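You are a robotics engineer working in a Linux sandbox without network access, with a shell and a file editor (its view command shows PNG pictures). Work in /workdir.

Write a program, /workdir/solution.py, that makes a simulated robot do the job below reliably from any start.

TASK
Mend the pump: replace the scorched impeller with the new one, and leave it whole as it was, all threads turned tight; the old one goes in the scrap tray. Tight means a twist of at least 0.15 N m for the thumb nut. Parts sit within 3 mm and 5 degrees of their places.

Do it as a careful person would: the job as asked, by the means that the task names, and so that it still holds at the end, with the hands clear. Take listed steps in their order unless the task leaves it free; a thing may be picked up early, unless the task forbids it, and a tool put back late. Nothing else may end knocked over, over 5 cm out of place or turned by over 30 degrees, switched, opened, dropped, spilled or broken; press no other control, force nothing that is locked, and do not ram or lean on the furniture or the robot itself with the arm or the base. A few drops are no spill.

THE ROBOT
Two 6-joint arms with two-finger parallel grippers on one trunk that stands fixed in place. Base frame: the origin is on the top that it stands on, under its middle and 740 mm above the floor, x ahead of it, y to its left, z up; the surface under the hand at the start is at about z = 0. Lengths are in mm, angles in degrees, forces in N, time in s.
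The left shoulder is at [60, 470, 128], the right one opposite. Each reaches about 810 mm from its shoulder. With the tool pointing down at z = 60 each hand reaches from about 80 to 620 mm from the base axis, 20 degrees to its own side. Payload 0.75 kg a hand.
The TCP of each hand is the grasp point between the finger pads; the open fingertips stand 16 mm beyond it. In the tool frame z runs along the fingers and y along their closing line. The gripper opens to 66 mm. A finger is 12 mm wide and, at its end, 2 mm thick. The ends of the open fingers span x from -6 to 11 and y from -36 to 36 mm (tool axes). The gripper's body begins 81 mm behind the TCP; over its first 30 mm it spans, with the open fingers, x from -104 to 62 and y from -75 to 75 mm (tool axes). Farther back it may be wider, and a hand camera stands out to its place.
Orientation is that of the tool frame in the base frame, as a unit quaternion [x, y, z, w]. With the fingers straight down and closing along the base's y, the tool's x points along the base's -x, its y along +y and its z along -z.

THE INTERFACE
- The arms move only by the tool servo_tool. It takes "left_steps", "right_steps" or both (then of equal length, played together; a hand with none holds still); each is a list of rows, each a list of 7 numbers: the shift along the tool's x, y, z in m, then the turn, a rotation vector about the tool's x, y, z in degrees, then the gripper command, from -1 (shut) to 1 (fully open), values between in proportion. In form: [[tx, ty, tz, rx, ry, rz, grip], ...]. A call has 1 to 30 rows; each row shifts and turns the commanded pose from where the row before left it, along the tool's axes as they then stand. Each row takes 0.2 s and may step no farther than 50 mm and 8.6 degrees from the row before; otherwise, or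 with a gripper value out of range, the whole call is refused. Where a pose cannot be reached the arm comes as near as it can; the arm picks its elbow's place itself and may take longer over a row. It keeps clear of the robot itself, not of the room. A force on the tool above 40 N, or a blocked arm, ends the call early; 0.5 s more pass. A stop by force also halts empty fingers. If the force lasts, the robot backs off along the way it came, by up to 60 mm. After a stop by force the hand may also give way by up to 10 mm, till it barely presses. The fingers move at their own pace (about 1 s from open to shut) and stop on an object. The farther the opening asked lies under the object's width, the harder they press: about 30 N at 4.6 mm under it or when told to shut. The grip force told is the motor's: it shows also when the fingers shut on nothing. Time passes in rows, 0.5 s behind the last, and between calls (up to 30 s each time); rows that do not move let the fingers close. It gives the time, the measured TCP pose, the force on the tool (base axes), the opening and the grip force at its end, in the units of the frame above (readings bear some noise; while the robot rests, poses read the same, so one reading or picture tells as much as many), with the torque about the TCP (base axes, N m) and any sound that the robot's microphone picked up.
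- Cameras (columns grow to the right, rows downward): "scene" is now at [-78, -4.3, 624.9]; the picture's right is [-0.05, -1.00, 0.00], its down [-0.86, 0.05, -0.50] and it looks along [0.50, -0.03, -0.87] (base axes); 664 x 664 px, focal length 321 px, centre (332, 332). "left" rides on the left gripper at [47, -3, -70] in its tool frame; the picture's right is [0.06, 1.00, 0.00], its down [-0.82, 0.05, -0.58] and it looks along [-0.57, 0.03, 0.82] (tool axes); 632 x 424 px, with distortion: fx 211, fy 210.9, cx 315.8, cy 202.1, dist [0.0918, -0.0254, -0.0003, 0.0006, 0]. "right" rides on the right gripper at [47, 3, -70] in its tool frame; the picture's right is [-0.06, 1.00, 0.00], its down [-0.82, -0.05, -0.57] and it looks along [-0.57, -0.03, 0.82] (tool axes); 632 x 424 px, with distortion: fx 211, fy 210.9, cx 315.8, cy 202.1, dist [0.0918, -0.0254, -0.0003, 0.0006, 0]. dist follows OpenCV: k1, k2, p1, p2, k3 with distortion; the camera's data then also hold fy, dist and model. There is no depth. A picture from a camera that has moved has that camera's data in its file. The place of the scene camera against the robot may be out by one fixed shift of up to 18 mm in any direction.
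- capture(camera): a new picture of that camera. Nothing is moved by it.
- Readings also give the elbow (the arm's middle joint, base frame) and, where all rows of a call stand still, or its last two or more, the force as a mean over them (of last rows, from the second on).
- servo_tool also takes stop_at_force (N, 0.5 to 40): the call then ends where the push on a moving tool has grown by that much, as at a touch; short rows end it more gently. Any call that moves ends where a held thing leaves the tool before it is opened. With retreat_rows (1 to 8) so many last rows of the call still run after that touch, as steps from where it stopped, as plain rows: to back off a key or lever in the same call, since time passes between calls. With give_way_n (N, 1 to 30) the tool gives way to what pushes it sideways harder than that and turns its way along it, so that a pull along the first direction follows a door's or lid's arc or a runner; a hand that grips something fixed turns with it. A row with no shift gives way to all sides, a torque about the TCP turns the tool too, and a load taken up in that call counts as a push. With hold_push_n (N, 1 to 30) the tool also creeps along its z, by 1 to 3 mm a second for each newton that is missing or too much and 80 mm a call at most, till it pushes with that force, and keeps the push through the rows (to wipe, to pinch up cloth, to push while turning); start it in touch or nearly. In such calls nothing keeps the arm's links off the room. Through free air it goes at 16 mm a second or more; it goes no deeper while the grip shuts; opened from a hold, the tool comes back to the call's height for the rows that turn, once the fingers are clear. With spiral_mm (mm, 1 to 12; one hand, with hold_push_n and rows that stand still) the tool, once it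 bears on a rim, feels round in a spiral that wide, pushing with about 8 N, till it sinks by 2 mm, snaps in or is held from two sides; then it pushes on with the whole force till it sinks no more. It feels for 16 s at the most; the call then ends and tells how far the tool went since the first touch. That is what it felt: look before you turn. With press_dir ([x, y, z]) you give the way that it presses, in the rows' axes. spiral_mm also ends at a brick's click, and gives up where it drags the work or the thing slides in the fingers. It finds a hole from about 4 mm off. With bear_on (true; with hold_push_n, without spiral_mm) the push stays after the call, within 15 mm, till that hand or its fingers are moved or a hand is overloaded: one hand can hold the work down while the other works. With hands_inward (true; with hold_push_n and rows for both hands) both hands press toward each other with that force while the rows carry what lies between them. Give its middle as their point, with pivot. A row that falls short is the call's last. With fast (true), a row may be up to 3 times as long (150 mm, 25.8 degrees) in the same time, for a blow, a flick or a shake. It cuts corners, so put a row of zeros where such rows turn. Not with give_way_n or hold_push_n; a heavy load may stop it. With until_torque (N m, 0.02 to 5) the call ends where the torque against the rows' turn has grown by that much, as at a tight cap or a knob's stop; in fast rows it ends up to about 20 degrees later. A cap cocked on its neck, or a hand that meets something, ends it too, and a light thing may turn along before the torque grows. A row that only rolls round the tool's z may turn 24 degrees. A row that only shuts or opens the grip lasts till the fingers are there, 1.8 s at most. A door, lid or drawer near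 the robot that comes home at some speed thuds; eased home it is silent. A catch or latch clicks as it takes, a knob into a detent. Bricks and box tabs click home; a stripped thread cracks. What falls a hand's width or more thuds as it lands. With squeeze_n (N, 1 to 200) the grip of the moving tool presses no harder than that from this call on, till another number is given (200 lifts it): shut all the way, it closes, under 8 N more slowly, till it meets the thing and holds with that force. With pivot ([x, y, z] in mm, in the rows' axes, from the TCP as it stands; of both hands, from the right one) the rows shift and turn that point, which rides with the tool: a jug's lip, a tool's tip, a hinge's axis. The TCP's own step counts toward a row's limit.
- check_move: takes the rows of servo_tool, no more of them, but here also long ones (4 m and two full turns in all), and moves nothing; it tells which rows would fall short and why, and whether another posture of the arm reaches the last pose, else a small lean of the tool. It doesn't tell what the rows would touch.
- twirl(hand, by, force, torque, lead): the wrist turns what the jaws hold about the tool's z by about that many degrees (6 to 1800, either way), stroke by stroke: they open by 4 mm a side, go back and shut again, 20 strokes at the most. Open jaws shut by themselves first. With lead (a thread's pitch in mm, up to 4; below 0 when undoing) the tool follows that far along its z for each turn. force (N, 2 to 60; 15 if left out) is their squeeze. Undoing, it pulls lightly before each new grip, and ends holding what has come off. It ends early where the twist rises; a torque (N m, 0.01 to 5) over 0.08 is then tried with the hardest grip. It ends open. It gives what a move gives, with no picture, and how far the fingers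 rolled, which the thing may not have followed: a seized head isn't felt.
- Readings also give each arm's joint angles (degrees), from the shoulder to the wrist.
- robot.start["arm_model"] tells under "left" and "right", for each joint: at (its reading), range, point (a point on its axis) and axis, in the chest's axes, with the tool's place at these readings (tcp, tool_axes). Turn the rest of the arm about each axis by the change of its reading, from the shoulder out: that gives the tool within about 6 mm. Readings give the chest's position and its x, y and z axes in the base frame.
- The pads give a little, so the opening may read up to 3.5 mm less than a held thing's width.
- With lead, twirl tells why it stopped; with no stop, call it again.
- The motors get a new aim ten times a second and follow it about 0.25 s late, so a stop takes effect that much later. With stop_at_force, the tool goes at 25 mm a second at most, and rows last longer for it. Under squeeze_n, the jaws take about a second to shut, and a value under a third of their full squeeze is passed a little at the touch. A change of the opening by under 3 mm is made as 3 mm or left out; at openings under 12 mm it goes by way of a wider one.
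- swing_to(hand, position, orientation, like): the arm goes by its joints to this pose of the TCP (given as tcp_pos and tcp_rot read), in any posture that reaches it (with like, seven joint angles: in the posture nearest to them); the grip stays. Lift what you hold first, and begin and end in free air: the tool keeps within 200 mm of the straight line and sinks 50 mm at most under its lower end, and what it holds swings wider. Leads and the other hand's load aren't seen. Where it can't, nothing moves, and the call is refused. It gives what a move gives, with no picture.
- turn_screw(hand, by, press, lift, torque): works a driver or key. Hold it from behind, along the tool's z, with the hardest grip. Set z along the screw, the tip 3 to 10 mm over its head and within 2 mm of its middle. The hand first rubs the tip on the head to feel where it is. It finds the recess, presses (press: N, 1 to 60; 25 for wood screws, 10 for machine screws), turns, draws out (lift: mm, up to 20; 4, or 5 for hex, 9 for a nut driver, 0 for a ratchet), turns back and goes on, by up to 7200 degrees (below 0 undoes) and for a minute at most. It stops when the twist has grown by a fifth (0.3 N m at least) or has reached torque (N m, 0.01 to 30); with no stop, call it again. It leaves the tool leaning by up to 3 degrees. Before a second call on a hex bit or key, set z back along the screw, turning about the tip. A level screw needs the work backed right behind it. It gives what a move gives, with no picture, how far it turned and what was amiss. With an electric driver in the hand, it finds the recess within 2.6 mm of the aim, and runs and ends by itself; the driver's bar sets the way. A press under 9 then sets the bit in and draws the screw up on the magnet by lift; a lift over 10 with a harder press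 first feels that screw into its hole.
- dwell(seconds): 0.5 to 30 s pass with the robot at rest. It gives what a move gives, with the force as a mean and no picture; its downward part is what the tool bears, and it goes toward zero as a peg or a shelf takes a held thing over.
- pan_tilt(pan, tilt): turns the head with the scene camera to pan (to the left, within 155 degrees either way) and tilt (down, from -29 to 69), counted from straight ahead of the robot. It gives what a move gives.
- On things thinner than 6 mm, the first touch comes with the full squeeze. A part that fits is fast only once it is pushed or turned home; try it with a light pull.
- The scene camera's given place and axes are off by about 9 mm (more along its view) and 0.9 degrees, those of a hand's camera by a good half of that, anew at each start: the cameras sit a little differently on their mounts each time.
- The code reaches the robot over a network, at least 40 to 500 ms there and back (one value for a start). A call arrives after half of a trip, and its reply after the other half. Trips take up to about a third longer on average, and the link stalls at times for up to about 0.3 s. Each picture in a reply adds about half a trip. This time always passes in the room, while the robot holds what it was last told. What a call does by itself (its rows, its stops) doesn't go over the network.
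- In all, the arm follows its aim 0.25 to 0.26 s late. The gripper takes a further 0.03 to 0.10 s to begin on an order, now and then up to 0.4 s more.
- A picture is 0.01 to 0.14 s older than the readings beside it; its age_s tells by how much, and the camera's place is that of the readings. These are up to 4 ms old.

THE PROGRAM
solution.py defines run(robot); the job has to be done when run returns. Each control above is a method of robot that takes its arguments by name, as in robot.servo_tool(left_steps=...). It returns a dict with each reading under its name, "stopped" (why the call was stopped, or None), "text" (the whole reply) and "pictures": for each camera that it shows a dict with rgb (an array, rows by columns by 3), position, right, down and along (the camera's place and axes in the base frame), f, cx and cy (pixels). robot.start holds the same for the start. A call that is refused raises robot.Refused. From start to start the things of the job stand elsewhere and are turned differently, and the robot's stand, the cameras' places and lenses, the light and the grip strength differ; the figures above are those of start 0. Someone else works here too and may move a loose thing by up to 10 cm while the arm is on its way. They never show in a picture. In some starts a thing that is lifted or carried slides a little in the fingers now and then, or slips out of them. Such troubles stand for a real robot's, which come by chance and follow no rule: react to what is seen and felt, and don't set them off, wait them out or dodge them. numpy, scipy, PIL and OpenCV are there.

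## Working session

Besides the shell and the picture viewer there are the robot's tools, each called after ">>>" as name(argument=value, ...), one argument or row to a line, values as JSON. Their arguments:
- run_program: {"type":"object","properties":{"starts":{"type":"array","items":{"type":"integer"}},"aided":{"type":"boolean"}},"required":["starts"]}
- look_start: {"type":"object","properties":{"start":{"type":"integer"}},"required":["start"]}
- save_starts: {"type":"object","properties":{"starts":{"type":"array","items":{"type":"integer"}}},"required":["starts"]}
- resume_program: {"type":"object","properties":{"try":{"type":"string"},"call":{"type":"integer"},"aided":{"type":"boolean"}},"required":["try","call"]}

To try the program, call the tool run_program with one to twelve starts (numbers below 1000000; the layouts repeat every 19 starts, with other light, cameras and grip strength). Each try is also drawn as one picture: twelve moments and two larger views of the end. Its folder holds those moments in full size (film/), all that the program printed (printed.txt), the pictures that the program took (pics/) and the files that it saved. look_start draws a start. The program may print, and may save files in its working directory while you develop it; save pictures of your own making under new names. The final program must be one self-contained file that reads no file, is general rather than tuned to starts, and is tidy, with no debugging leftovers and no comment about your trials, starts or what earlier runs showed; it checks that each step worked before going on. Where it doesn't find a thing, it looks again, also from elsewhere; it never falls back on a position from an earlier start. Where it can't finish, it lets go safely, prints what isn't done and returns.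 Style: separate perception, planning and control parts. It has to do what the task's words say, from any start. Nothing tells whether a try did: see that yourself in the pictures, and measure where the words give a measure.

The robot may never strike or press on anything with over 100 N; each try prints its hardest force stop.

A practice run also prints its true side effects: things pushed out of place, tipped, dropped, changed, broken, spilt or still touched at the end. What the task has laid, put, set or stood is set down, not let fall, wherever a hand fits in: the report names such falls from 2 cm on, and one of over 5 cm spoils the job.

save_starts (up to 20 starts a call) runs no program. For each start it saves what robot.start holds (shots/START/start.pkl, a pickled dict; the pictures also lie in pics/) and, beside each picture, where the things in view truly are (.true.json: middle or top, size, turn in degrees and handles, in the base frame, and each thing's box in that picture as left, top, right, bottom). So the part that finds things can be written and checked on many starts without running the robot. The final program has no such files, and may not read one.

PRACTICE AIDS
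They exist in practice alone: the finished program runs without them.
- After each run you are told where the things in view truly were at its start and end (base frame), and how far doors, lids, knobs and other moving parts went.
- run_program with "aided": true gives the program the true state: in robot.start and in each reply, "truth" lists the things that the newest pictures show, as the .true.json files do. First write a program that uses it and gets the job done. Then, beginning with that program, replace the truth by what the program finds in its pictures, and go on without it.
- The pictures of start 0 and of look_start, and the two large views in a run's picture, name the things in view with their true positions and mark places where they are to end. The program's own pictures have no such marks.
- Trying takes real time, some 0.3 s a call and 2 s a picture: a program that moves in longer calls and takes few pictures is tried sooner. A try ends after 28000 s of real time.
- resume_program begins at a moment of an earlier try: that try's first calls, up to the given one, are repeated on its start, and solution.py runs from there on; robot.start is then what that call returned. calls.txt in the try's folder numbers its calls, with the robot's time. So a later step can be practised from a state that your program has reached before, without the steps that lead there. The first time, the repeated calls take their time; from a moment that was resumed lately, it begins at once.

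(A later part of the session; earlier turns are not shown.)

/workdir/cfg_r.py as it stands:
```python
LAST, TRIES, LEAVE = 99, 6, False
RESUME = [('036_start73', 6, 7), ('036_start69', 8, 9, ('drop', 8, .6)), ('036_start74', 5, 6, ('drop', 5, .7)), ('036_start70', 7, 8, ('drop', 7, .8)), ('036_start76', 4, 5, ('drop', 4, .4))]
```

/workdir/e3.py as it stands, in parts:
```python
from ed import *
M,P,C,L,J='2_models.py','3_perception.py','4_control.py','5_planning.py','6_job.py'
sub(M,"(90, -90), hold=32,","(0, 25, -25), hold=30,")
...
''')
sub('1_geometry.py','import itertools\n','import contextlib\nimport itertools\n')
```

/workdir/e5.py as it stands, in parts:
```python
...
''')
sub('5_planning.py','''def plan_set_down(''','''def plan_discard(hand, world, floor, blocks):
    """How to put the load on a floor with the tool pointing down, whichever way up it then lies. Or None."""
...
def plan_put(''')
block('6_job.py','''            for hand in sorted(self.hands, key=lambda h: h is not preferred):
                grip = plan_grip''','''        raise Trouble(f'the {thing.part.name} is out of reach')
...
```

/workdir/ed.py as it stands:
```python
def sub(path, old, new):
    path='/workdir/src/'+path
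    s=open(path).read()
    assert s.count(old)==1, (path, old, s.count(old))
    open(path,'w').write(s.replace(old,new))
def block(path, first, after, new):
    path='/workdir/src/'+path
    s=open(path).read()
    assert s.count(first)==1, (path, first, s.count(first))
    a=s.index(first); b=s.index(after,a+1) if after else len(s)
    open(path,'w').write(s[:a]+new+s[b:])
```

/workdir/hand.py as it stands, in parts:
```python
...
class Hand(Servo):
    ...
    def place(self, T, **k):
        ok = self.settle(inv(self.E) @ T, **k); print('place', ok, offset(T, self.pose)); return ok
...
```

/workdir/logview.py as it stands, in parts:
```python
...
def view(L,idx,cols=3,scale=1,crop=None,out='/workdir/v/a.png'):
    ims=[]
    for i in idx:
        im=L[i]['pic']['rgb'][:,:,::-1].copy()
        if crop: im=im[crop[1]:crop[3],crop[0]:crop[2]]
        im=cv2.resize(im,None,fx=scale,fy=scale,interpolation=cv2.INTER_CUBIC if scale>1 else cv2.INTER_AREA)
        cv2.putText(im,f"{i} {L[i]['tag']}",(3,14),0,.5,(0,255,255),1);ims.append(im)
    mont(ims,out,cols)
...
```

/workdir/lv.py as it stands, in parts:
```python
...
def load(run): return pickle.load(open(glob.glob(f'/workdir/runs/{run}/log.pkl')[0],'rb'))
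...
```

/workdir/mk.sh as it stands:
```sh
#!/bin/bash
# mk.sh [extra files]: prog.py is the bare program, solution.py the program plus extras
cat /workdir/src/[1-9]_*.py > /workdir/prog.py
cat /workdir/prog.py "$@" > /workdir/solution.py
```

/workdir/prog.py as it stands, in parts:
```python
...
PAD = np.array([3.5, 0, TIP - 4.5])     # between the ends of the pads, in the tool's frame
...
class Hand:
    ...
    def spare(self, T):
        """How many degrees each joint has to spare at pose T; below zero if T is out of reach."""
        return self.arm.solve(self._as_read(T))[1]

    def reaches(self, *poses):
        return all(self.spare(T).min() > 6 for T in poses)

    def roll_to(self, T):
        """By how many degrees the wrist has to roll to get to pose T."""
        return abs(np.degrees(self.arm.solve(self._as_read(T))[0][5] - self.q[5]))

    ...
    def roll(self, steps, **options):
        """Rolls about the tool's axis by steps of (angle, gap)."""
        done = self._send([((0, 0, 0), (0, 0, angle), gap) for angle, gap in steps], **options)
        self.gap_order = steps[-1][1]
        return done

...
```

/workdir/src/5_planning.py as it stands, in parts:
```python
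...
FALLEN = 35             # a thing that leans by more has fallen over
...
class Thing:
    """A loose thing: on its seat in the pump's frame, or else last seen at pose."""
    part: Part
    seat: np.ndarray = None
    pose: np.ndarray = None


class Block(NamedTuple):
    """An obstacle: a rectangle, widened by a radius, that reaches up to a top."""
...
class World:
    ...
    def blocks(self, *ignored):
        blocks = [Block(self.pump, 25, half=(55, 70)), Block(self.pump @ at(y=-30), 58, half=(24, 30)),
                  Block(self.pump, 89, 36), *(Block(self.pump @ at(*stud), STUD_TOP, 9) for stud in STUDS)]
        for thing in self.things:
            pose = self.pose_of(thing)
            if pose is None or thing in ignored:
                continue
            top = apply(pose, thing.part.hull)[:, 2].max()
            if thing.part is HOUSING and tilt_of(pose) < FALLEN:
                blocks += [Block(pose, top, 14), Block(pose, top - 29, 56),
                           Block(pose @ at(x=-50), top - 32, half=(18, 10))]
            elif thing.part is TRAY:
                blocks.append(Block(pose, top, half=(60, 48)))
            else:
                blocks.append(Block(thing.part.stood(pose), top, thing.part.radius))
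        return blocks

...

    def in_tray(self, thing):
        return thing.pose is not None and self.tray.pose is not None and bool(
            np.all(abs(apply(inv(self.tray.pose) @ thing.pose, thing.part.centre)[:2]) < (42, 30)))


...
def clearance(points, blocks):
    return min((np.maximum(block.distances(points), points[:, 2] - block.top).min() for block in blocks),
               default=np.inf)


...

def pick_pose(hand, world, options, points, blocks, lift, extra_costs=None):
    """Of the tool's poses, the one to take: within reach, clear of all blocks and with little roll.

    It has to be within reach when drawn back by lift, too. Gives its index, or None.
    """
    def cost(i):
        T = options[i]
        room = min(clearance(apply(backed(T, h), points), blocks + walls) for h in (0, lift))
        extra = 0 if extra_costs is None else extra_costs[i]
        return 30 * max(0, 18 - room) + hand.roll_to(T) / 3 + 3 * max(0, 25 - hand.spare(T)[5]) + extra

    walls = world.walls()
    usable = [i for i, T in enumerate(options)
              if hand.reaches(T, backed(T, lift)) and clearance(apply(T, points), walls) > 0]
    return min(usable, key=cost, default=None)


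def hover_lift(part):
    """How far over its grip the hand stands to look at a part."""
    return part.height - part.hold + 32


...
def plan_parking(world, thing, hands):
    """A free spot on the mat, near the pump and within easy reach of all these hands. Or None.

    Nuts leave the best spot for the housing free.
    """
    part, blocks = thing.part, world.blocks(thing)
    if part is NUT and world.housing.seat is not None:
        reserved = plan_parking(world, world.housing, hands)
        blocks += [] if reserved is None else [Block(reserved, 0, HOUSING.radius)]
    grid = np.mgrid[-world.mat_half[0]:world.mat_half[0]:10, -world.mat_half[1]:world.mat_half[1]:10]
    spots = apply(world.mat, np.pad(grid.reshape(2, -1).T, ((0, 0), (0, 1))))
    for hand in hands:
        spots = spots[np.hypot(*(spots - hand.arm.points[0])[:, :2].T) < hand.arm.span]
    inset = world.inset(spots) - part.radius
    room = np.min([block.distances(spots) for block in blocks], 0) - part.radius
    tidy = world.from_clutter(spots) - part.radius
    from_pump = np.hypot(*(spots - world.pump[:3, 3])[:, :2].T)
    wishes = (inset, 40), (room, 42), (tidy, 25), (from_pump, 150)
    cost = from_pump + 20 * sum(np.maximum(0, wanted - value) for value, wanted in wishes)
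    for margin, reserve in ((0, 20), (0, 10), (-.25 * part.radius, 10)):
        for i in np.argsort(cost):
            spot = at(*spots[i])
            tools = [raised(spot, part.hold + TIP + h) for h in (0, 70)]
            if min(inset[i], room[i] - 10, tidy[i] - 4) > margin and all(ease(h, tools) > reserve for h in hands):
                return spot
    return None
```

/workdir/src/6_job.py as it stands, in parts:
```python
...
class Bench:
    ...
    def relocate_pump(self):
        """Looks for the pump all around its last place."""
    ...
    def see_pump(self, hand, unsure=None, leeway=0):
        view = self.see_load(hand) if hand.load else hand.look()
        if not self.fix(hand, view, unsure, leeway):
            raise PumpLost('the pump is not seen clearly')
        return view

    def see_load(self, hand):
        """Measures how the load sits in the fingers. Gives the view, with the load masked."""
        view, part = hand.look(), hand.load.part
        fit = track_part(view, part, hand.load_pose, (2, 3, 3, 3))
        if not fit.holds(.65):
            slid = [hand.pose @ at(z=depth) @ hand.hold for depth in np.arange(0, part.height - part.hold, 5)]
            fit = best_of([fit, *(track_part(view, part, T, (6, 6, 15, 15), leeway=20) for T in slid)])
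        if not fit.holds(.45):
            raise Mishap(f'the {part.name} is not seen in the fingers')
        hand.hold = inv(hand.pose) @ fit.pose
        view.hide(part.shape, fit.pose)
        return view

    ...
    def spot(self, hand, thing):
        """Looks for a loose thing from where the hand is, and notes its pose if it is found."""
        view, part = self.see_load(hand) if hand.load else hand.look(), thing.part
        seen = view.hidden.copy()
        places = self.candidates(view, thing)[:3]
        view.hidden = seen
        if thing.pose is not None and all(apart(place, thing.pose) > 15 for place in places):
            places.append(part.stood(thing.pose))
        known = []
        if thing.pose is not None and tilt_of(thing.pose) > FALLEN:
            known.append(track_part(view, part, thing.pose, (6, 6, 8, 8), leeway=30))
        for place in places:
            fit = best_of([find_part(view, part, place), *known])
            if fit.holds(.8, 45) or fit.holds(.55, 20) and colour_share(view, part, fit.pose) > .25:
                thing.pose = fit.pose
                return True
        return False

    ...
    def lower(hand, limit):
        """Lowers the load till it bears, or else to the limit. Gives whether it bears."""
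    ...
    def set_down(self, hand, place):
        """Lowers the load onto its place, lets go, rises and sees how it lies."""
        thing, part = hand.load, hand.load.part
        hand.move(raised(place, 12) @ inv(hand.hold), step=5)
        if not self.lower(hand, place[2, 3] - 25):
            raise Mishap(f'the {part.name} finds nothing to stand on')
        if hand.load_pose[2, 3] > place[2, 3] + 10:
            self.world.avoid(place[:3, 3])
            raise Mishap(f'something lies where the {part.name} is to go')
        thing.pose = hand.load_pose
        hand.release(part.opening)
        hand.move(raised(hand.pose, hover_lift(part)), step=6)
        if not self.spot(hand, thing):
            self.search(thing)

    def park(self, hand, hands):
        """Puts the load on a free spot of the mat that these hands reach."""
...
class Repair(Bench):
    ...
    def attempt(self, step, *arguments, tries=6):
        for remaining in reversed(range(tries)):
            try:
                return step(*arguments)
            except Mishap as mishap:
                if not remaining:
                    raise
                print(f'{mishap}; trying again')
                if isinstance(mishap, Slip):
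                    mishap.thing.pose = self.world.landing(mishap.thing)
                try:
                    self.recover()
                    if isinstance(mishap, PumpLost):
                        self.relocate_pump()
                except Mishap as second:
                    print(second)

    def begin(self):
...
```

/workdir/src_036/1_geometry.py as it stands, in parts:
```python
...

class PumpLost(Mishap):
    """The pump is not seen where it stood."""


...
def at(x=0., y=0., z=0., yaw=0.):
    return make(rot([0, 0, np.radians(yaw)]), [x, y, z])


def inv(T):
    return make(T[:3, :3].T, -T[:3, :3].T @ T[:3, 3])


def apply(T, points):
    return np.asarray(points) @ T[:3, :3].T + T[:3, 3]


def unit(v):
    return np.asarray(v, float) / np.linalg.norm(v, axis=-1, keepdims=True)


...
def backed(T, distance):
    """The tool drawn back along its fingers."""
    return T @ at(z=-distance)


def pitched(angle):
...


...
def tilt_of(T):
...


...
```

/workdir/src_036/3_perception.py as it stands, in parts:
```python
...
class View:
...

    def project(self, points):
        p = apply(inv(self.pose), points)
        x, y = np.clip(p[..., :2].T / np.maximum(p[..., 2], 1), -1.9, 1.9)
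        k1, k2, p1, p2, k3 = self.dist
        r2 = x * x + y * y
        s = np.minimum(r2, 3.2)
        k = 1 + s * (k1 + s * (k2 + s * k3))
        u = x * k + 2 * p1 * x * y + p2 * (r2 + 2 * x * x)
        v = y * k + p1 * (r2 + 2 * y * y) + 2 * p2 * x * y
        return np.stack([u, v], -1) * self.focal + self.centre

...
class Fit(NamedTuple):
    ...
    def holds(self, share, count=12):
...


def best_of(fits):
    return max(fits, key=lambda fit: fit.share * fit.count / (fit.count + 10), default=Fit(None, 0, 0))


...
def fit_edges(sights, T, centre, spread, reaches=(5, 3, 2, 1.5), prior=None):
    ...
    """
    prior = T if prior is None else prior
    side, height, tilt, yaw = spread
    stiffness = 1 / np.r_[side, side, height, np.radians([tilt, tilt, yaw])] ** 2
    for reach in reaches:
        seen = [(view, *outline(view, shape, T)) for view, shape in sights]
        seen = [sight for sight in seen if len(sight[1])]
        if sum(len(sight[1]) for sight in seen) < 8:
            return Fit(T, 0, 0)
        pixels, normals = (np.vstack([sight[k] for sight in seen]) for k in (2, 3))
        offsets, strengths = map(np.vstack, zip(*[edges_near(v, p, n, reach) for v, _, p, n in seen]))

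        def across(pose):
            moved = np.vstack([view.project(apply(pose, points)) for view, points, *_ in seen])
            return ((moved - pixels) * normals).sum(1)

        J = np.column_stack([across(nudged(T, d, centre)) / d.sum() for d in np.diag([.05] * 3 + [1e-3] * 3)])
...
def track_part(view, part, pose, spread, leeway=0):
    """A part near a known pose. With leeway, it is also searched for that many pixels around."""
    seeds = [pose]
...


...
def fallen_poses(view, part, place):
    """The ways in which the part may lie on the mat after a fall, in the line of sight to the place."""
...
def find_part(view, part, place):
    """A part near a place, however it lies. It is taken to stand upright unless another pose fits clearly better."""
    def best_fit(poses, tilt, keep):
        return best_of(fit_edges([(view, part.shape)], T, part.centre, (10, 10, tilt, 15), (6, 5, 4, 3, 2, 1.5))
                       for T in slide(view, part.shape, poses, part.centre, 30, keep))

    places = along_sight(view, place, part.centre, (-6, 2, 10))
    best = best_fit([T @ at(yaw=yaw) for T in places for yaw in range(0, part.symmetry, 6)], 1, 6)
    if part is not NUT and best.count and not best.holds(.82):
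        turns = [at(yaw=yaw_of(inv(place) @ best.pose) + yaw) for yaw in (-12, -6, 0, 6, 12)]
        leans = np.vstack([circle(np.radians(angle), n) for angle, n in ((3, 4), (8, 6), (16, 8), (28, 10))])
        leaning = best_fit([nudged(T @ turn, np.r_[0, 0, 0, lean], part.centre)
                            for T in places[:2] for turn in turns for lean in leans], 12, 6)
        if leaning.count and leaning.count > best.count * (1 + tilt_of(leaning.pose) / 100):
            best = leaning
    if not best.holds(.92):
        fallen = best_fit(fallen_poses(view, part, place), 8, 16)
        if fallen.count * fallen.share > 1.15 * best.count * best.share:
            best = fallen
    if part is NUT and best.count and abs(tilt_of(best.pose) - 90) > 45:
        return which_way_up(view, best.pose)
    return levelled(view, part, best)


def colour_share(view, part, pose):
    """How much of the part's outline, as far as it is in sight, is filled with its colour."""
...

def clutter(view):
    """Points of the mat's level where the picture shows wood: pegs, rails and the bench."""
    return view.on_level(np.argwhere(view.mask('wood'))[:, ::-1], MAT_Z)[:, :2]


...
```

```bash
cd /workdir; cat > e6.py <<'EOF'
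from ed import *
sub('1_geometry.py','''class PumpLost(Mishap):''','''class Askew(Mishap):
    """A thing is in the fingers, but it is not made out how."""

    def __init__(self, hand):
        super().__init__(f'the {hand.load.part.name} is not made out in the fingers')
        self.hand = hand


class PumpLost(Mishap):''')
sub('3_perception.py','''        fallen = best_fit(fallen_poses(view, part, place), 8, 16)
''','''        fallen = best_fit(fallen_poses(view, part, place), 8, 16)
        if fallen.count:
            spun = [fallen.pose @ at(yaw=spin) for spin in range(0, part.symmetry, 5)]
            fallen = best_of([fallen, best_fit(spun, 8, 4)])
''')
sub('3_perception.py','''def clutter(view):''','''def convinces(view, part, fit):
    """A very good fit needs no help from the part's colour, which shadow and glare may spoil."""
    return (fit.holds(.8, 45) or fit.holds(.7, 160)
            or fit.holds(.55, 20) and colour_share(view, part, fit.pose) > .25)


def clutter(view):''')
sub('3_perception.py','''    def project(self, points):''','''    def looks_down_on(self, T):
        return unit(self.eye - T[:3, 3])[2] > .45

    def project(self, points):''')
sub('3_perception.py','''    pose: np.ndarray
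    share: float    # of the model's edge points that lie on edges of the picture
    count: int
''','''    pose: np.ndarray = None
    share: float = 0    # of the model's edge points that lie on edges of the picture
    count: int = 0
''')
sub('3_perception.py','default=Fit(None, 0, 0))','default=Fit())')
sub('3_perception.py','return Fit(T, 0, 0)','return Fit(T)')
sub('5_planning.py','''                blocks.append(Block(pose, top, half=(60, 48)))
''','''                blocks += [Block(pose @ at(side * x, side * y), top, half=(60 - x, 48 - y))
                           for x, y in ((58, 0), (0, 46)) for side in (1, -1)]
''')
sub('5_planning.py','''    def in_tray(self, thing):''','''    def may_lie(self, part, pose):
        """Whether a part at this pose is neither sunk into the bench nor into a wall."""
        hull = apply(pose, part.hull)
        return hull[:, 2].min() > -15 and clearance(hull, self.walls()) > -10

    def in_tray(self, thing):''')
block('5_planning.py','def pick_pose','def hover_lift','''def pick_pose(hand, world, options, points, blocks, lift, extra_costs=None):
    """Of the tool's poses, the one to take: within reach, as clear of the blocks as may be and with little roll.

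    It has to be within reach when drawn back by lift, too. Gives its index, or None.
    """
    walls, costs = world.walls(), {}
    for i, T in enumerate(options):
        room = min(clearance(apply(backed(T, h), points), blocks + walls) for h in (0, lift))
        if room > -12 and clearance(apply(T, points), walls) > 0 and hand.reaches(T, backed(T, lift)):
            extra = 0 if extra_costs is None else extra_costs[i]
            costs[i] = 30 * max(0, 18 - room) + hand.roll_to(T) / 3 + 3 * max(0, 25 - hand.spare(T)[5]) + extra
    return min(costs, key=costs.get, default=None)


''')
sub('5_planning.py','''    for hand in hands:
        spots = spots[np.hypot''','''    if world.tray.pose is not None:
        blocks.append(Block(world.tray.pose, 0, half=(60, 48)))
    for hand in hands:
        spots = spots[np.hypot''')
block('6_job.py','''        if not fit.holds(.65):
            slid =''','''        hand.hold = inv(hand.pose) @ fit.pose''','''        slid = [at(z=depth) for depth in np.arange(0, part.height - part.hold, 5)]
        swung = [at(*PAD) @ pitched(angle) @ at(*-PAD) for angle in range(-60, 61, 12)]
        for moves, good in ((slid, .65), (swung, .55)):
            if not fit.holds(good):
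                seeds = [hand.pose @ move @ hand.hold for move in moves]
                fit = best_of([fit, *(track_part(view, part, T, (6, 6, 15, 15), leeway=20) for T in seeds)])
        if not fit.holds(.45):
            raise Askew(hand)
''')
block('6_job.py','''        known = []''','''                thing.pose = fit.pose
                return True''','''        tracked = Fit()
        if thing.pose is not None and tilt_of(thing.pose) > FALLEN:
            tracked = track_part(view, part, thing.pose, (6, 6, 8, 8), leeway=30)
        found = (find_part(view, part, place) for place in places if view.looks_down_on(place))
        for fit in itertools.chain(found, [tracked]):
            fit = best_of([fit, tracked])
            if convinces(view, part, fit) and self.world.may_lie(part, fit.pose):
''')
sub('6_job.py','''        """Lowers the load onto its place, lets go, rises and sees how it lies."""''','''        """Lowers the load onto its place, lets go, rises and sees how it lies.

        A load that is put down leaning may swing in the fingers, and is then hardly felt to bear.
        """''')
sub('6_job.py','''        if not self.lower(hand, place[2, 3] - 25):''','''        if not self.lower(hand, place[2, 3] - 25) and tilt_of(place) < 10:''')
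sub('6_job.py','''        self.see_load(hand)
        self.set_down(hand, place)
''','''        with contextlib.suppress(Askew):
            self.see_load(hand)
        self.set_down(hand, place)
''')
sub('6_job.py','''                        self.relocate_pump()
''','''                        self.relocate_pump()
                    if isinstance(mishap, Askew):
                        self.park(mishap.hand, [mishap.hand])
''')
EOF
python e6.py; ./mk.sh; python t39.py; timeout 500 python t22.py 040_start70 037_start76 | cut -c1-150
```

```text
[-0.  0.  1.] [0. 0. 7.]
left skew 90 pad [0. 0. 7.] tool z [-0.38 -0.53 -0.76] close [-0.7   0.7  -0.14] room 3 q [39.4  41.64 75.65 42.44 71.96 59.72] 1.9s
   set down lean 65 tool z [-0.32 -0.27 -0.91] 2.2s
right skew 140 pad [-1.75  0.    8.56] tool z [-0.48  0.47 -0.74] close [ 0.7   0.71 -0.  ] room 1 q [47.18 53.51 52.76 42.47 74.73 79.47] 1.9s
   set down lean 100 tool z [-0.    0.64 -0.77] 2.1s
[296.91 160.77  63.2 ] 140.9937311349004
left skew 70 pad [48.  0. 13.] tool z [-0.58 -0.79 -0.21] close [ 0.7  -0.61  0.38] room 19 q [  15.02   31.29  109.72   66.92   94.11 -168.03] 2.6s
   set down lean 20 tool z [ 0.   -0.77 -0.64] 2.8s
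right skew 170 pad [-20.29  43.5   13.  ] tool z [ 0.51  0.35 -0.79] close [-0.66 -0.44 -0.62] room 1 q [ 73.28  46.09  58.13 -32.42  47.68 -38.6 ] 2.4s
   set down lean 100 tool z [ 0.08  0.94 -0.34] 2.6s
[253.47 197.61  63.17] 141.407103580124
left skew 100 pad [48.  0. 13.] tool z [-0.1  -0.78 -0.62] close [-0.83  0.41 -0.38] room 33 q [ 15.2   -3.78 142.9   67.71  56.55  19.7 ] 2.4s
   set down lean 25 tool z [ 0.97  0.   -0.26] 2.6s
right skew 180 pad [-20.29  43.5   13.  ] tool z [ 0.53  0.34 -0.78] close [-0.53 -0.59 -0.61] room 29 q [ 78.2   55.85  38.58 -30.96  60.39 -47.24] 2.2s
   set down lean 104 tool z [ 0.91  0.33 -0.24] 2.4s
037_start76 7 housing share 0.62 150 tilt 142 axis [-0.03  0.61 -0.79] true 143 [ -9.08 -31.55   5.2 ] depth 186 col 0.17
037_start76 13 housing no colour place [390. 194.  39.] 131
037_start76 3 finds 9 s
040_start70 12 housing share 0.55 81 tilt 141 axis [-0.    0.63 -0.78] true 141 [  5.66 -36.89   2.01] depth 187 col 0.11
040_start70 15 housing share 0.79 216 tilt 139 axis [ 0.51  0.41 -0.75] true 141 [ 7.47  9.33 -0.03] depth 186 col 0.24
040_start70 16 housing share 0.68 158 tilt 142 axis [-0.    0.61 -0.79] true 141 [ -9.21 -32.36   2.39] depth 183 col 0.13
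040_start70 4 finds 13 s
```

>>> resume_program(
  try="036_start70",
  call=427,
  aided=true,
)

```text
start 70: the program crashed; ended at 639 s after 0 calls; force stops 0; side effects: none; picture: runs/042_start70/film.png
truly, at the start (base frame, mm): pump housing middle [273.0, 20.0, 113.0], turned -90.0 degrees; new impeller middle [265.0, 252.0, 20.0], turned 124.0 degrees; thumb nut middle [327.0, 20.0, 118.0], turned -90.0 degrees; thumb nut middle [259.0, 64.0, 118.0], turned -90.0 degrees; thumb nut middle [259.0, -23.0, 118.0], turned -90.0 degrees; pump scrap top [281.0, -195.0, 15.0], turned -90.0 degrees; scrap tray middle [281.0, -195.0, 25.0], turned -90.0 degrees; pump motor middle [280.0, 20.0, 67.0], turned -90.0 degrees; pump job board middle [341.0, 20.0, 17.0], turned -90.0 degrees; pump leaflet middle [615.0, -150.0, 133.0], turned -89.0 degrees
truly, at the end (base frame, mm): pump housing middle [365.0, 180.0, 39.0], turned -60.0 degrees; new impeller middle [276.0, 19.0, 98.0], turned 89.0 degrees; thumb nut middle [423.0, 54.0, 18.0], turned 108.0 degrees; thumb nut middle [323.0, 292.0, 18.0], turned 58.0 degrees; thumb nut middle [408.0, 292.0, 18.0], turned -123.0 degrees; scorched impeller middle [280.0, -189.0, 24.0], turned -90.0 degrees; pump scrap top [281.0, -195.0, 15.0], turned -90.0 degrees; pump motor middle [277.0, 19.0, 67.0], turned -89.0 degrees; pump job board middle [341.0, 20.0, 17.0], turned -90.0 degrees; scrap tray middle [281.0, -195.0, 25.0], turned -90.0 degrees; pump leaflet middle [615.0, -150.0, 133.0], turned -89.0 degrees
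Traceback (most recent call last):
  File "solution.py", line 2075, in run
    repair = Repair(robot)
  File "solution.py", line 1386, in __init__
    self.hands = [Hand(robot, 'left'), Hand(robot, 'right')]
                                       ~~~~^^^^^^^^^^^^^^^^
  File "solution.py", line 876, in __init__
    self.mount = inv(self.read) @ View(robot.start['pictures'][side]).pose
                                       ~~~~~~~~~~~~~~~~~~~~~~~^^^^^^
KeyError: 'right'
```

```bash
cd /workdir; ./mk.sh devrun.py cfg_r.py xinj.py; python -c "import solution"; rm -f trace.txt
```

```text
(no output)
```

>>> resume_program(
  try="036_start70",
  call=427,
  aided=true,
)

```text
start 70: the program ran to its end; ended at 809 s after 125 calls; force stops 0; side effects: none; picture: runs/043_start70/film.png
truly, at the start (base frame, mm): pump housing middle [273.0, 20.0, 113.0], turned -90.0 degrees; new impeller middle [265.0, 252.0, 20.0], turned 124.0 degrees; thumb nut middle [327.0, 20.0, 118.0], turned -90.0 degrees; thumb nut middle [259.0, 64.0, 118.0], turned -90.0 degrees; thumb nut middle [259.0, -23.0, 118.0], turned -90.0 degrees; pump scrap top [281.0, -195.0, 15.0], turned -90.0 degrees; scrap tray middle [281.0, -195.0, 25.0], turned -90.0 degrees; pump motor middle [280.0, 20.0, 67.0], turned -90.0 degrees; pump job board middle [341.0, 20.0, 17.0], turned -90.0 degrees; pump leaflet middle [615.0, -150.0, 133.0], turned -89.0 degrees
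truly, at the end (base frame, mm): pump housing middle [271.0, 19.0, 113.0], turned -89.0 degrees; new impeller middle [277.0, 19.0, 98.0], turned 89.0 degrees; thumb nut middle [423.0, 54.0, 18.0], turned 108.0 degrees; thumb nut middle [323.0, 292.0, 18.0], turned 58.0 degrees; thumb nut middle [408.0, 292.0, 18.0], turned -123.0 degrees; scorched impeller middle [280.0, -189.0, 24.0], turned -90.0 degrees; pump scrap top [281.0, -195.0, 15.0], turned -90.0 degrees; pump motor middle [277.0, 19.0, 67.0], turned -89.0 degrees; pump job board middle [341.0, 20.0, 17.0], turned -90.0 degrees; scrap tray middle [281.0, -195.0, 25.0], turned -90.0 degrees; pump leaflet middle [615.0, -150.0, 133.0], turned -89.0 degrees
RESUMING 036_start70 7
7 put the housing back call 427 | the housing slipped out of the fingers; trying again
   (call 446, pic 3)
DONE 808.3 167
   (call 552, pic 38)
```

```bash
cd /workdir; ./mk.sh; python -c "import solution"; cp -r src src_044; wc -l solution.py; awk 'length>120' solution.py | wc -l
```

```text
2084 solution.py
0
```

>>> run_program(
  starts=[79,80,81,82,83,84,85,86,87,88,89,90],
  aided=false,
)

```text
start 79: the program ran to its end; ended at 1341 s after 793 calls; force stops 0; side effects: none; picture: runs/044_start79/film.png
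truly, at the start (base frame, mm): pump housing middle [273.0, -130.0, 113.0], turned -90.0 degrees; new impeller middle [158.0, -56.0, 13.0], turned -51.0 degrees; thumb nut middle [327.0, -130.0, 118.0], turned -90.0 degrees; thumb nut middle [259.0, -86.0, 118.0], turned -90.0 degrees; thumb nut middle [259.0, -173.0, 118.0], turned -90.0 degrees; pump scrap top [281.0, -345.0, 15.0], turned -90.0 degrees; scrap tray middle [281.0, -345.0, 25.0], turned -90.0 degrees; pump leaflet middle [611.0, -400.0, 133.0], turned -90.0 degrees; pump motor middle [280.0, -130.0, 67.0], turned -90.0 degrees; pump job board middle [341.0, -130.0, 17.0], turned -90.0 degrees
truly, at the end (base frame, mm): pump housing middle [271.0, -134.0, 113.0], turned -90.0 degrees; thumb nut middle [325.0, -133.0, 118.0], turned -57.0 degrees; thumb nut middle [257.0, -90.0, 118.0], turned 138.0 degrees; thumb nut middle [257.0, -177.0, 118.0], turned -78.0 degrees; scorched impeller middle [285.0, -346.0, 24.0], turned -90.0 degrees; pump scrap top [281.0, -345.0, 15.0], turned -90.0 degrees; scrap tray middle [281.0, -345.0, 25.0], turned -90.0 degrees; pump motor middle [278.0, -134.0, 67.0], turned -90.0 degrees; pump job board middle [341.0, -130.0, 17.0], turned -90.0 degrees; pump leaflet middle [611.0, -400.0, 133.0], turned -90.0 degrees
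The pump is mended.

start 80: the program ran to its end; ended at 1567 s after 913 calls; force stops 0; side effects: none; picture: runs/044_start80/film.png
truly, at the start (base frame, mm): pump housing middle [273.0, 20.0, 113.0], turned -90.0 degrees; new impeller middle [166.0, 72.0, 14.0], turned -67.0 degrees; thumb nut middle [327.0, 20.0, 118.0], turned -90.0 degrees; thumb nut middle [259.0, 63.0, 118.0], turned -90.0 degrees; thumb nut middle [259.0, -24.0, 118.0], turned -90.0 degrees; pump scrap top [281.0, -195.0, 15.0], turned -90.0 degrees; scrap tray middle [281.0, -195.0, 25.0], turned -90.0 degrees; pump motor middle [280.0, 20.0, 67.0], turned -90.0 degrees; pump job board middle [341.0, 20.0, 17.0], turned -90.0 degrees; pump leaflet middle [611.0, -250.0, 133.0], turned -90.0 degrees
truly, at the end (base frame, mm): pump housing middle [273.0, 19.0, 113.0], turned -90.0 degrees; new impeller middle [279.0, 19.0, 98.0], turned -91.0 degrees; thumb nut middle [327.0, 19.0, 118.0], turned 110.0 degrees; thumb nut middle [259.0, 63.0, 118.0], turned 116.0 degrees; thumb nut middle [258.0, -24.0, 118.0], turned -176.0 degrees; scorched impeller middle [281.0, -195.0, 24.0], turned -92.0 degrees; pump scrap top [281.0, -195.0, 15.0], turned -90.0 degrees; scrap tray middle [281.0, -195.0, 25.0], turned -90.0 degrees; pump leaflet middle [611.0, -250.0, 133.0], turned -90.0 degrees; pump motor middle [280.0, 19.0, 67.0], turned -90.0 degrees
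The pump is mended.

start 81: the program ran to its end; ended at 1217 s after 874 calls; force stops 0; side effects: none; picture: runs/044_start81/film.png
truly, at the start (base frame, mm): pump housing middle [273.0, 20.0, 113.0], turned -90.0 degrees; new impeller middle [246.0, 152.0, 20.0], turned -61.0 degrees; thumb nut middle [327.0, 20.0, 118.0], turned -90.0 degrees; thumb nut middle [259.0, 63.0, 118.0], turned -90.0 degrees; thumb nut middle [259.0, -24.0, 118.0], turned -90.0 degrees; scorched impeller middle [279.0, 20.0, 98.0], turned -90.0 degrees; pump scrap top [281.0, -195.0, 15.0], turned -90.0 degrees; scrap tray middle [281.0, -195.0, 25.0], turned -90.0 degrees; pump motor middle [280.0, 20.0, 67.0], turned -90.0 degrees; pump job board middle [341.0, 20.0, 17.0], turned -90.0 degrees; pump leaflet middle [617.0, -272.0, 133.0], turned -89.0 degrees
truly, at the end (base frame, mm): pump housing middle [273.0, 20.0, 113.0], turned -91.0 degrees; new impeller middle [279.0, 20.0, 98.0], turned -92.0 degrees; thumb nut middle [327.0, 19.0, 118.0], turned -56.0 degrees; thumb nut middle [260.0, 64.0, 118.0], turned 141.0 degrees; thumb nut middle [258.0, -23.0, 118.0], turned -171.0 degrees; scorched impeller middle [283.0, -196.0, 24.0], turned -91.0 degrees; pump scrap top [282.0, -195.0, 15.0], turned -90.0 degrees; scrap tray middle [282.0, -195.0, 25.0], turned -90.0 degrees; pump leaflet middle [617.0, -272.0, 133.0], turned -89.0 degrees; pump motor middle [280.0, 20.0, 67.0], turned -91.0 degrees
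The pump is mended.

start 82: the program ran to its end; ended at 1443 s after 975 calls; force stops 0; side effects: none; picture: runs/044_start82/film.png
truly, at the start (base frame, mm): pump housing middle [273.0, -130.0, 113.0], turned -90.0 degrees; new impeller middle [231.0, 47.0, 20.0], turned 16.0 degrees; thumb nut middle [327.0, -130.0, 118.0], turned -90.0 degrees; thumb nut middle [259.0, -86.0, 118.0], turned -90.0 degrees; thumb nut middle [259.0, -173.0, 118.0], turned -90.0 degrees; pump scrap top [281.0, -345.0, 15.0], turned -90.0 degrees; scrap tray middle [281.0, -345.0, 25.0], turned -90.0 degrees; pump motor middle [280.0, -130.0, 67.0], turned -90.0 degrees; pump leaflet middle [617.0, -405.0, 133.0], turned -90.0 degrees
truly, at the end (base frame, mm): pump housing middle [273.0, -129.0, 113.0], turned -90.0 degrees; new impeller middle [279.0, -129.0, 98.0], turned 0.0 degrees; thumb nut middle [327.0, -129.0, 118.0], turned -27.0 degrees; thumb nut middle [259.0, -86.0, 118.0], turned -86.0 degrees; thumb nut middle [259.0, -173.0, 118.0], turned 170.0 degrees; scorched impeller middle [287.0, -345.0, 24.0], turned -90.0 degrees; pump scrap top [281.0, -344.0, 15.0], turned -90.0 degrees; scrap tray middle [281.0, -344.0, 25.0], turned -90.0 degrees; pump motor middle [280.0, -129.0, 67.0], turned -90.0 degrees; pump job board middle [341.0, -129.0, 17.0], turned -90.0 degrees; pump leaflet middle [617.0, -405.0, 133.0], turned -90.0 degrees
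the thumb nut slipped out of the fingers; trying again
the thumb nut slipped out of the fingers; trying again
The pump is mended.

start 83: the program ran to its end; ended at 1082 s after 419 calls; force stops 0; side effects: none; picture: runs/044_start83/film.png
truly, at the start (base frame, mm): pump housing middle [273.0, 20.0, 113.0], turned -90.0 degrees; new impeller middle [240.0, 134.0, 20.0], turned -135.0 degrees; thumb nut middle [327.0, 20.0, 118.0], turned -90.0 degrees; thumb nut middle [259.0, 64.0, 118.0], turned -90.0 degrees; thumb nut middle [259.0, -23.0, 118.0], turned -90.0 degrees; pump scrap top [281.0, -195.0, 15.0], turned -90.0 degrees; scrap tray middle [281.0, -195.0, 25.0], turned -90.0 degrees; pump motor middle [280.0, 20.0, 67.0], turned -90.0 degrees; pump job board middle [341.0, 20.0, 17.0], turned -90.0 degrees; pump leaflet middle [613.0, -257.0, 133.0], turned -90.0 degrees
truly, at the end (base frame, mm): pump housing middle [356.0, 189.0, 39.0], turned -60.0 degrees; new impeller middle [241.0, 129.0, 20.0], turned -132.0 degrees; thumb nut middle [425.0, 58.0, 18.0], turned 110.0 degrees; thumb nut middle [243.0, 212.0, 18.0], turned -165.0 degrees; thumb nut middle [270.0, 270.0, 18.0], turned -165.0 degrees; scorched impeller middle [281.0, -195.0, 24.0], turned -90.0 degrees; pump scrap top [281.0, -195.0, 15.0], turned -90.0 degrees; scrap tray middle [281.0, -195.0, 25.0], turned -90.0 degrees; pump leaflet middle [613.0, -257.0, 133.0], turned -90.0 degrees; pump motor middle [278.0, 18.0, 67.0], turned -89.0 degrees; pump job board middle [341.0, 20.0, 17.0], turned -90.0 degrees
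the new impeller slipped out of the fingers; trying again
the new impeller does not stay put; trying again
the new impeller does not stay put; trying again
the new impeller does not stay put; trying again
the new impeller does not stay put; trying again
Giving up: the new impeller does not stay put. Not done: fit the new impeller; put the housing back; tighten nut 1; tighten nut 2; tighten nut 3; check the pump.

start 84: the program ran to its end; ended at 1220 s after 840 calls; force stops 0; side effects: none; picture: runs/044_start84/film.png
truly, at the start (base frame, mm): pump housing middle [273.0, 20.0, 113.0], turned -90.0 degrees; new impeller middle [164.0, 106.0, 14.0], turned -151.0 degrees; thumb nut middle [327.0, 20.0, 118.0], turned -90.0 degrees; thumb nut middle [259.0, 63.0, 118.0], turned -90.0 degrees; thumb nut middle [259.0, -24.0, 118.0], turned -90.0 degrees; scorched impeller middle [279.0, 20.0, 98.0], turned -90.0 degrees; pump scrap top [281.0, -195.0, 15.0], turned -90.0 degrees; pump motor middle [280.0, 20.0, 67.0], turned -90.0 degrees; pump job board middle [341.0, 20.0, 17.0], turned -90.0 degrees; scrap tray middle [281.0, -195.0, 25.0], turned -90.0 degrees; pump leaflet middle [617.0, -256.0, 133.0], turned -91.0 degrees
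truly, at the end (base frame, mm): pump housing middle [272.0, 17.0, 113.0], turned -90.0 degrees; new impeller middle [278.0, 17.0, 98.0], turned -180.0 degrees; thumb nut middle [326.0, 18.0, 118.0], turned 145.0 degrees; thumb nut middle [258.0, 61.0, 118.0], turned 163.0 degrees; thumb nut middle [258.0, -26.0, 118.0], turned -173.0 degrees; scorched impeller middle [283.0, -194.0, 24.0], turned -89.0 degrees; pump scrap top [281.0, -195.0, 15.0], turned -90.0 degrees; scrap tray middle [281.0, -195.0, 25.0], turned -90.0 degrees; pump leaflet middle [617.0, -256.0, 133.0], turned -91.0 degrees; pump motor middle [279.0, 17.0, 67.0], turned -90.0 degrees
The pump is mended.

start 85: the program ran to its end; ended at 1372 s after 957 calls; force stops 0; side effects: none; picture: runs/044_start85/film.png
truly, at the start (base frame, mm): pump housing middle [273.0, 20.0, 113.0], turned -90.0 degrees; new impeller middle [170.0, -21.0, 15.0], turned -163.0 degrees; thumb nut middle [327.0, 20.0, 118.0], turned -90.0 degrees; thumb nut middle [259.0, 64.0, 118.0], turned -90.0 degrees; thumb nut middle [259.0, -23.0, 118.0], turned -90.0 degrees; pump scrap top [281.0, -195.0, 15.0], turned -90.0 degrees; scrap tray middle [281.0, -195.0, 25.0], turned -90.0 degrees; pump motor middle [280.0, 20.0, 67.0], turned -90.0 degrees; pump job board middle [341.0, 20.0, 17.0], turned -90.0 degrees; pump leaflet middle [618.0, -232.0, 133.0], turned -89.0 degrees
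truly, at the end (base frame, mm): pump housing middle [270.0, 20.0, 113.0], turned -89.0 degrees; thumb nut middle [324.0, 21.0, 118.0], turned 85.0 degrees; thumb nut middle [255.0, 63.0, 118.0], turned 153.0 degrees; thumb nut middle [257.0, -24.0, 118.0], turned -146.0 degrees; scorched impeller middle [281.0, -196.0, 24.0], turned -89.0 degrees; pump scrap top [281.0, -195.0, 15.0], turned -90.0 degrees; scrap tray middle [281.0, -195.0, 25.0], turned -90.0 degrees; pump leaflet middle [618.0, -232.0, 133.0], turned -89.0 degrees; pump motor middle [277.0, 20.0, 67.0], turned -89.0 degrees
The pump is mended.

start 86: the program ran to its end; ended at 1742 s after 925 calls; force stops 0; side effects: none; picture: runs/044_start86/film.png
truly, at the start (base frame, mm): pump housing middle [273.0, -30.0, 113.0], turned -90.0 degrees; new impeller middle [201.0, 143.0, 20.0], turned 131.0 degrees; thumb nut middle [327.0, -30.0, 118.0], turned -90.0 degrees; thumb nut middle [259.0, 13.0, 118.0], turned -90.0 degrees; thumb nut middle [259.0, -74.0, 118.0], turned -90.0 degrees; pump scrap top [281.0, -245.0, 15.0], turned -90.0 degrees; pump motor middle [280.0, -30.0, 67.0], turned -90.0 degrees; scrap tray middle [281.0, -245.0, 25.0], turned -90.0 degrees; pump job board middle [341.0, -30.0, 17.0], turned -90.0 degrees; pump leaflet middle [611.0, -300.0, 133.0], turned -90.0 degrees
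truly, at the end (base frame, mm): pump housing middle [273.0, -29.0, 113.0], turned -91.0 degrees; new impeller middle [278.0, -30.0, 98.0], turned 89.0 degrees; thumb nut middle [326.0, -31.0, 118.0], turned 24.0 degrees; thumb nut middle [259.0, 14.0, 118.0], turned 117.0 degrees; thumb nut middle [257.0, -73.0, 118.0], turned -63.0 degrees; scorched impeller middle [281.0, -240.0, 24.0], turned -88.0 degrees; pump scrap top [281.0, -244.0, 15.0], turned -90.0 degrees; scrap tray middle [281.0, -244.0, 25.0], turned -90.0 degrees; pump leaflet middle [611.0, -300.0, 133.0], turned -90.0 degrees; pump motor middle [279.0, -30.0, 67.0], turned -91.0 degrees; pump job board middle [341.0, -30.0, 17.0], turned -90.0 degrees
The pump is mended.

start 87: the program ran to its end; ended at 1508 s after 831 calls; force stops 0; side effects: none; picture: runs/044_start87/film.png
truly, at the start (base frame, mm): pump housing middle [273.0, 20.0, 113.0], turned -90.0 degrees; new impeller middle [195.0, 158.0, 20.0], turned 23.0 degrees; thumb nut middle [327.0, 20.0, 118.0], turned -90.0 degrees; thumb nut middle [259.0, 63.0, 118.0], turned -90.0 degrees; thumb nut middle [259.0, -24.0, 118.0], turned -90.0 degrees; pump scrap top [281.0, -195.0, 15.0], turned -90.0 degrees; scrap tray middle [281.0, -195.0, 25.0], turned -90.0 degrees; pump motor middle [280.0, 20.0, 67.0], turned -90.0 degrees; pump job board middle [341.0, 20.0, 17.0], turned -90.0 degrees; pump leaflet middle [621.0, -285.0, 133.0], turned -90.0 degrees
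truly, at the end (base frame, mm): pump housing middle [273.0, 20.0, 113.0], turned -89.0 degrees; new impeller middle [279.0, 20.0, 98.0], turned 0.0 degrees; thumb nut middle [327.0, 21.0, 118.0], turned 87.0 degrees; thumb nut middle [258.0, 63.0, 118.0], turned -21.0 degrees; thumb nut middle [259.0, -24.0, 118.0], turned -178.0 degrees; scorched impeller middle [281.0, -195.0, 24.0], turned -90.0 degrees; pump scrap top [281.0, -195.0, 15.0], turned -90.0 degrees; scrap tray middle [281.0, -195.0, 25.0], turned -90.0 degrees; pump leaflet middle [621.0, -285.0, 133.0], turned -90.0 degrees; pump motor middle [279.0, 20.0, 67.0], turned -89.0 degrees
The pump is mended.

start 88: the program ran to its end; ended at 1309 s after 882 calls; force stops 0; side effects: none; picture: runs/044_start88/film.png
truly, at the start (base frame, mm): pump housing middle [273.0, 20.0, 113.0], turned -90.0 degrees; new impeller middle [221.0, 175.0, 20.0], turned -66.0 degrees; thumb nut middle [327.0, 20.0, 118.0], turned -90.0 degrees; thumb nut middle [259.0, 63.0, 118.0], turned -90.0 degrees; thumb nut middle [259.0, -24.0, 118.0], turned -90.0 degrees; scorched impeller middle [279.0, 20.0, 98.0], turned -90.0 degrees; pump scrap top [281.0, -195.0, 15.0], turned -90.0 degrees; pump motor middle [280.0, 20.0, 67.0], turned -90.0 degrees; scrap tray middle [281.0, -195.0, 25.0], turned -90.0 degrees; pump job board middle [341.0, 20.0, 17.0], turned -90.0 degrees; pump leaflet middle [611.0, -250.0, 133.0], turned -90.0 degrees
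truly, at the end (base frame, mm): pump housing middle [272.0, 22.0, 113.0], turned -89.0 degrees; new impeller middle [278.0, 22.0, 98.0], turned -89.0 degrees; thumb nut middle [326.0, 22.0, 118.0], turned 79.0 degrees; thumb nut middle [258.0, 65.0, 118.0], turned 155.0 degrees; thumb nut middle [259.0, -22.0, 118.0], turned 176.0 degrees; scorched impeller middle [281.0, -193.0, 24.0], turned -91.0 degrees; pump scrap top [281.0, -195.0, 15.0], turned -90.0 degrees; scrap tray middle [281.0, -195.0, 25.0], turned -90.0 degrees; pump leaflet middle [611.0, -250.0, 133.0], turned -90.0 degrees; pump motor middle [279.0, 22.0, 67.0], turned -89.0 degrees
The pump is mended.

start 89: the program ran to its end; ended at 829 s after 485 calls; force stops 0; side effects: none; picture: runs/044_start89/film.png
truly, at the start (base frame, mm): pump housing middle [273.0, 20.0, 113.0], turned -90.0 degrees; new impeller middle [265.0, 252.0, 20.0], turned 124.0 degrees; thumb nut middle [327.0, 20.0, 118.0], turned -90.0 degrees; thumb nut middle [259.0, 64.0, 118.0], turned -90.0 degrees; thumb nut middle [259.0, -23.0, 118.0], turned -90.0 degrees; scorched impeller middle [279.0, 20.0, 98.0], turned -90.0 degrees; pump scrap top [281.0, -195.0, 15.0], turned -90.0 degrees; pump motor middle [280.0, 20.0, 67.0], turned -90.0 degrees; scrap tray middle [281.0, -195.0, 25.0], turned -90.0 degrees; pump job board middle [341.0, 20.0, 17.0], turned -90.0 degrees; pump leaflet middle [615.0, -150.0, 133.0], turned -89.0 degrees
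truly, at the end (base frame, mm): pump housing middle [272.0, 19.0, 113.0], turned -90.0 degrees; thumb nut middle [470.0, 5.0, 18.0], turned 160.0 degrees; thumb nut middle [331.0, 288.0, 18.0], turned -124.0 degrees; thumb nut middle [233.0, 180.0, 18.0], turned -165.0 degrees; scorched impeller middle [282.0, -196.0, 24.0], turned -93.0 degrees; pump scrap top [281.0, -195.0, 15.0], turned -90.0 degrees; scrap tray middle [281.0, -195.0, 25.0], turned -90.0 degrees; pump motor middle [279.0, 19.0, 67.0], turned -90.0 degrees; pump leaflet middle [615.0, -150.0, 133.0], turned -89.0 degrees; pump job board middle [341.0, 20.0, 17.0], turned -90.0 degrees
Giving up: the thumb nut is out of reach. Not done: tighten nut 1; tighten nut 2; tighten nut 3; check the pump.

start 90: the program ran to its end; ended at 1502 s after 863 calls; force stops 0; side effects: none; picture: runs/044_start90/film.png
truly, at the start (base frame, mm): pump housing middle [273.0, 20.0, 113.0], turned -90.0 degrees; new impeller middle [163.0, -43.0, 14.0], turned -61.0 degrees; thumb nut middle [327.0, 20.0, 118.0], turned -90.0 degrees; thumb nut middle [259.0, 63.0, 118.0], turned -90.0 degrees; thumb nut middle [259.0, -24.0, 118.0], turned -90.0 degrees; scorched impeller middle [279.0, 20.0, 98.0], turned -90.0 degrees; pump scrap top [281.0, -195.0, 15.0], turned -90.0 degrees; pump motor middle [280.0, 20.0, 67.0], turned -90.0 degrees; pump job board middle [341.0, 20.0, 17.0], turned -90.0 degrees; scrap tray middle [281.0, -195.0, 25.0], turned -90.0 degrees; pump leaflet middle [611.0, -250.0, 133.0], turned -90.0 degrees
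truly, at the end (base frame, mm): pump housing middle [272.0, 19.0, 113.0], turned -89.0 degrees; new impeller middle [278.0, 19.0, 98.0], turned -88.0 degrees; thumb nut middle [326.0, 20.0, 118.0], turned 88.0 degrees; thumb nut middle [257.0, 62.0, 118.0], turned 159.0 degrees; thumb nut middle [259.0, -25.0, 118.0], turned -180.0 degrees; scorched impeller middle [281.0, -195.0, 24.0], turned -88.0 degrees; pump scrap top [281.0, -195.0, 15.0], turned -90.0 degrees; scrap tray middle [281.0, -195.0, 25.0], turned -90.0 degrees; pump leaflet middle [611.0, -250.0, 133.0], turned -90.0 degrees; pump motor middle [279.0, 19.0, 67.0], turned -89.0 degrees; pump job board middle [341.0, 20.0, 17.0], turned -90.0 degrees
The pump is mended.
```

```bash
cd /workdir; ls runs/044_start83 runs/044_start83/pics | head -20; ls runs/044_start83/pics | wc -l; sed -n '285,345p' runs/044_start83/calls.txt | cut -c1-200
```

```text
runs/044_start83:
calls.txt
film
film.png
pics
printed.txt
solution.py

runs/044_start83/pics:
000_left.json
000_left.png
000_right.json
000_right.png
000_scene.json
000_scene.png
004_scene.json
004_scene.png
006_left.json
006_left.png
008_left.json
248
285 514.2 s servo_tool
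286 515.2 s servo_tool
287 516.2 s servo_tool
288 517.1 s servo_tool
289 517.9 s servo_tool
290 518.0 s capture
291 521.7 s servo_tool
292 521.9 s capture
293 524.5 s servo_tool
294 525.4 s servo_tool
295 526.2 s servo_tool
296 527.1 s servo_tool
297 527.9 s servo_tool
298 528.7 s servo_tool
299 529.6 s servo_tool
300 530.4 s servo_tool
301 531.5 s servo_tool
302 533.9 s servo_tool
303 534.1 s capture
304 546.0 s servo_tool
305 547.0 s servo_tool
306 551.5 s servo_tool
307 551.7 s capture
308 562.0 s servo_tool
309 562.1 s capture
310 564.4 s servo_tool
311 565.2 s servo_tool
312 566.1 s servo_tool
313 566.2 s capture
314 568.3 s servo_tool
315 569.6 s servo_tool
316 570.4 s servo_tool
317 571.6 s servo_tool
318 574.9 s servo_tool
319 582.7 s servo_tool
320 584.4 s servo_tool
321 584.5 s capture
322 598.9 s servo_tool
323 599.1 s capture
324 603.7 s servo_tool
325 603.9 s capture
326 621.8 s servo_tool
327 622.0 s capture
328 626.9 s servo_tool
329 627.1 s capture
330 644.5 s servo_tool
331 644.7 s capture
332 649.3 s servo_tool
333 649.4 s capture
334 668.2 s servo_tool
335 668.4 s capture
336 670.5 s servo_tool
337 671.5 s servo_tool
338 674.8 s servo_tool
339 676.0 s servo_tool
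340 679.4 s servo_tool
341 679.5 s capture
342 699.3 s servo_tool
343 699.5 s capture
344 703.9 s servo_tool
345 704.1 s capture
```

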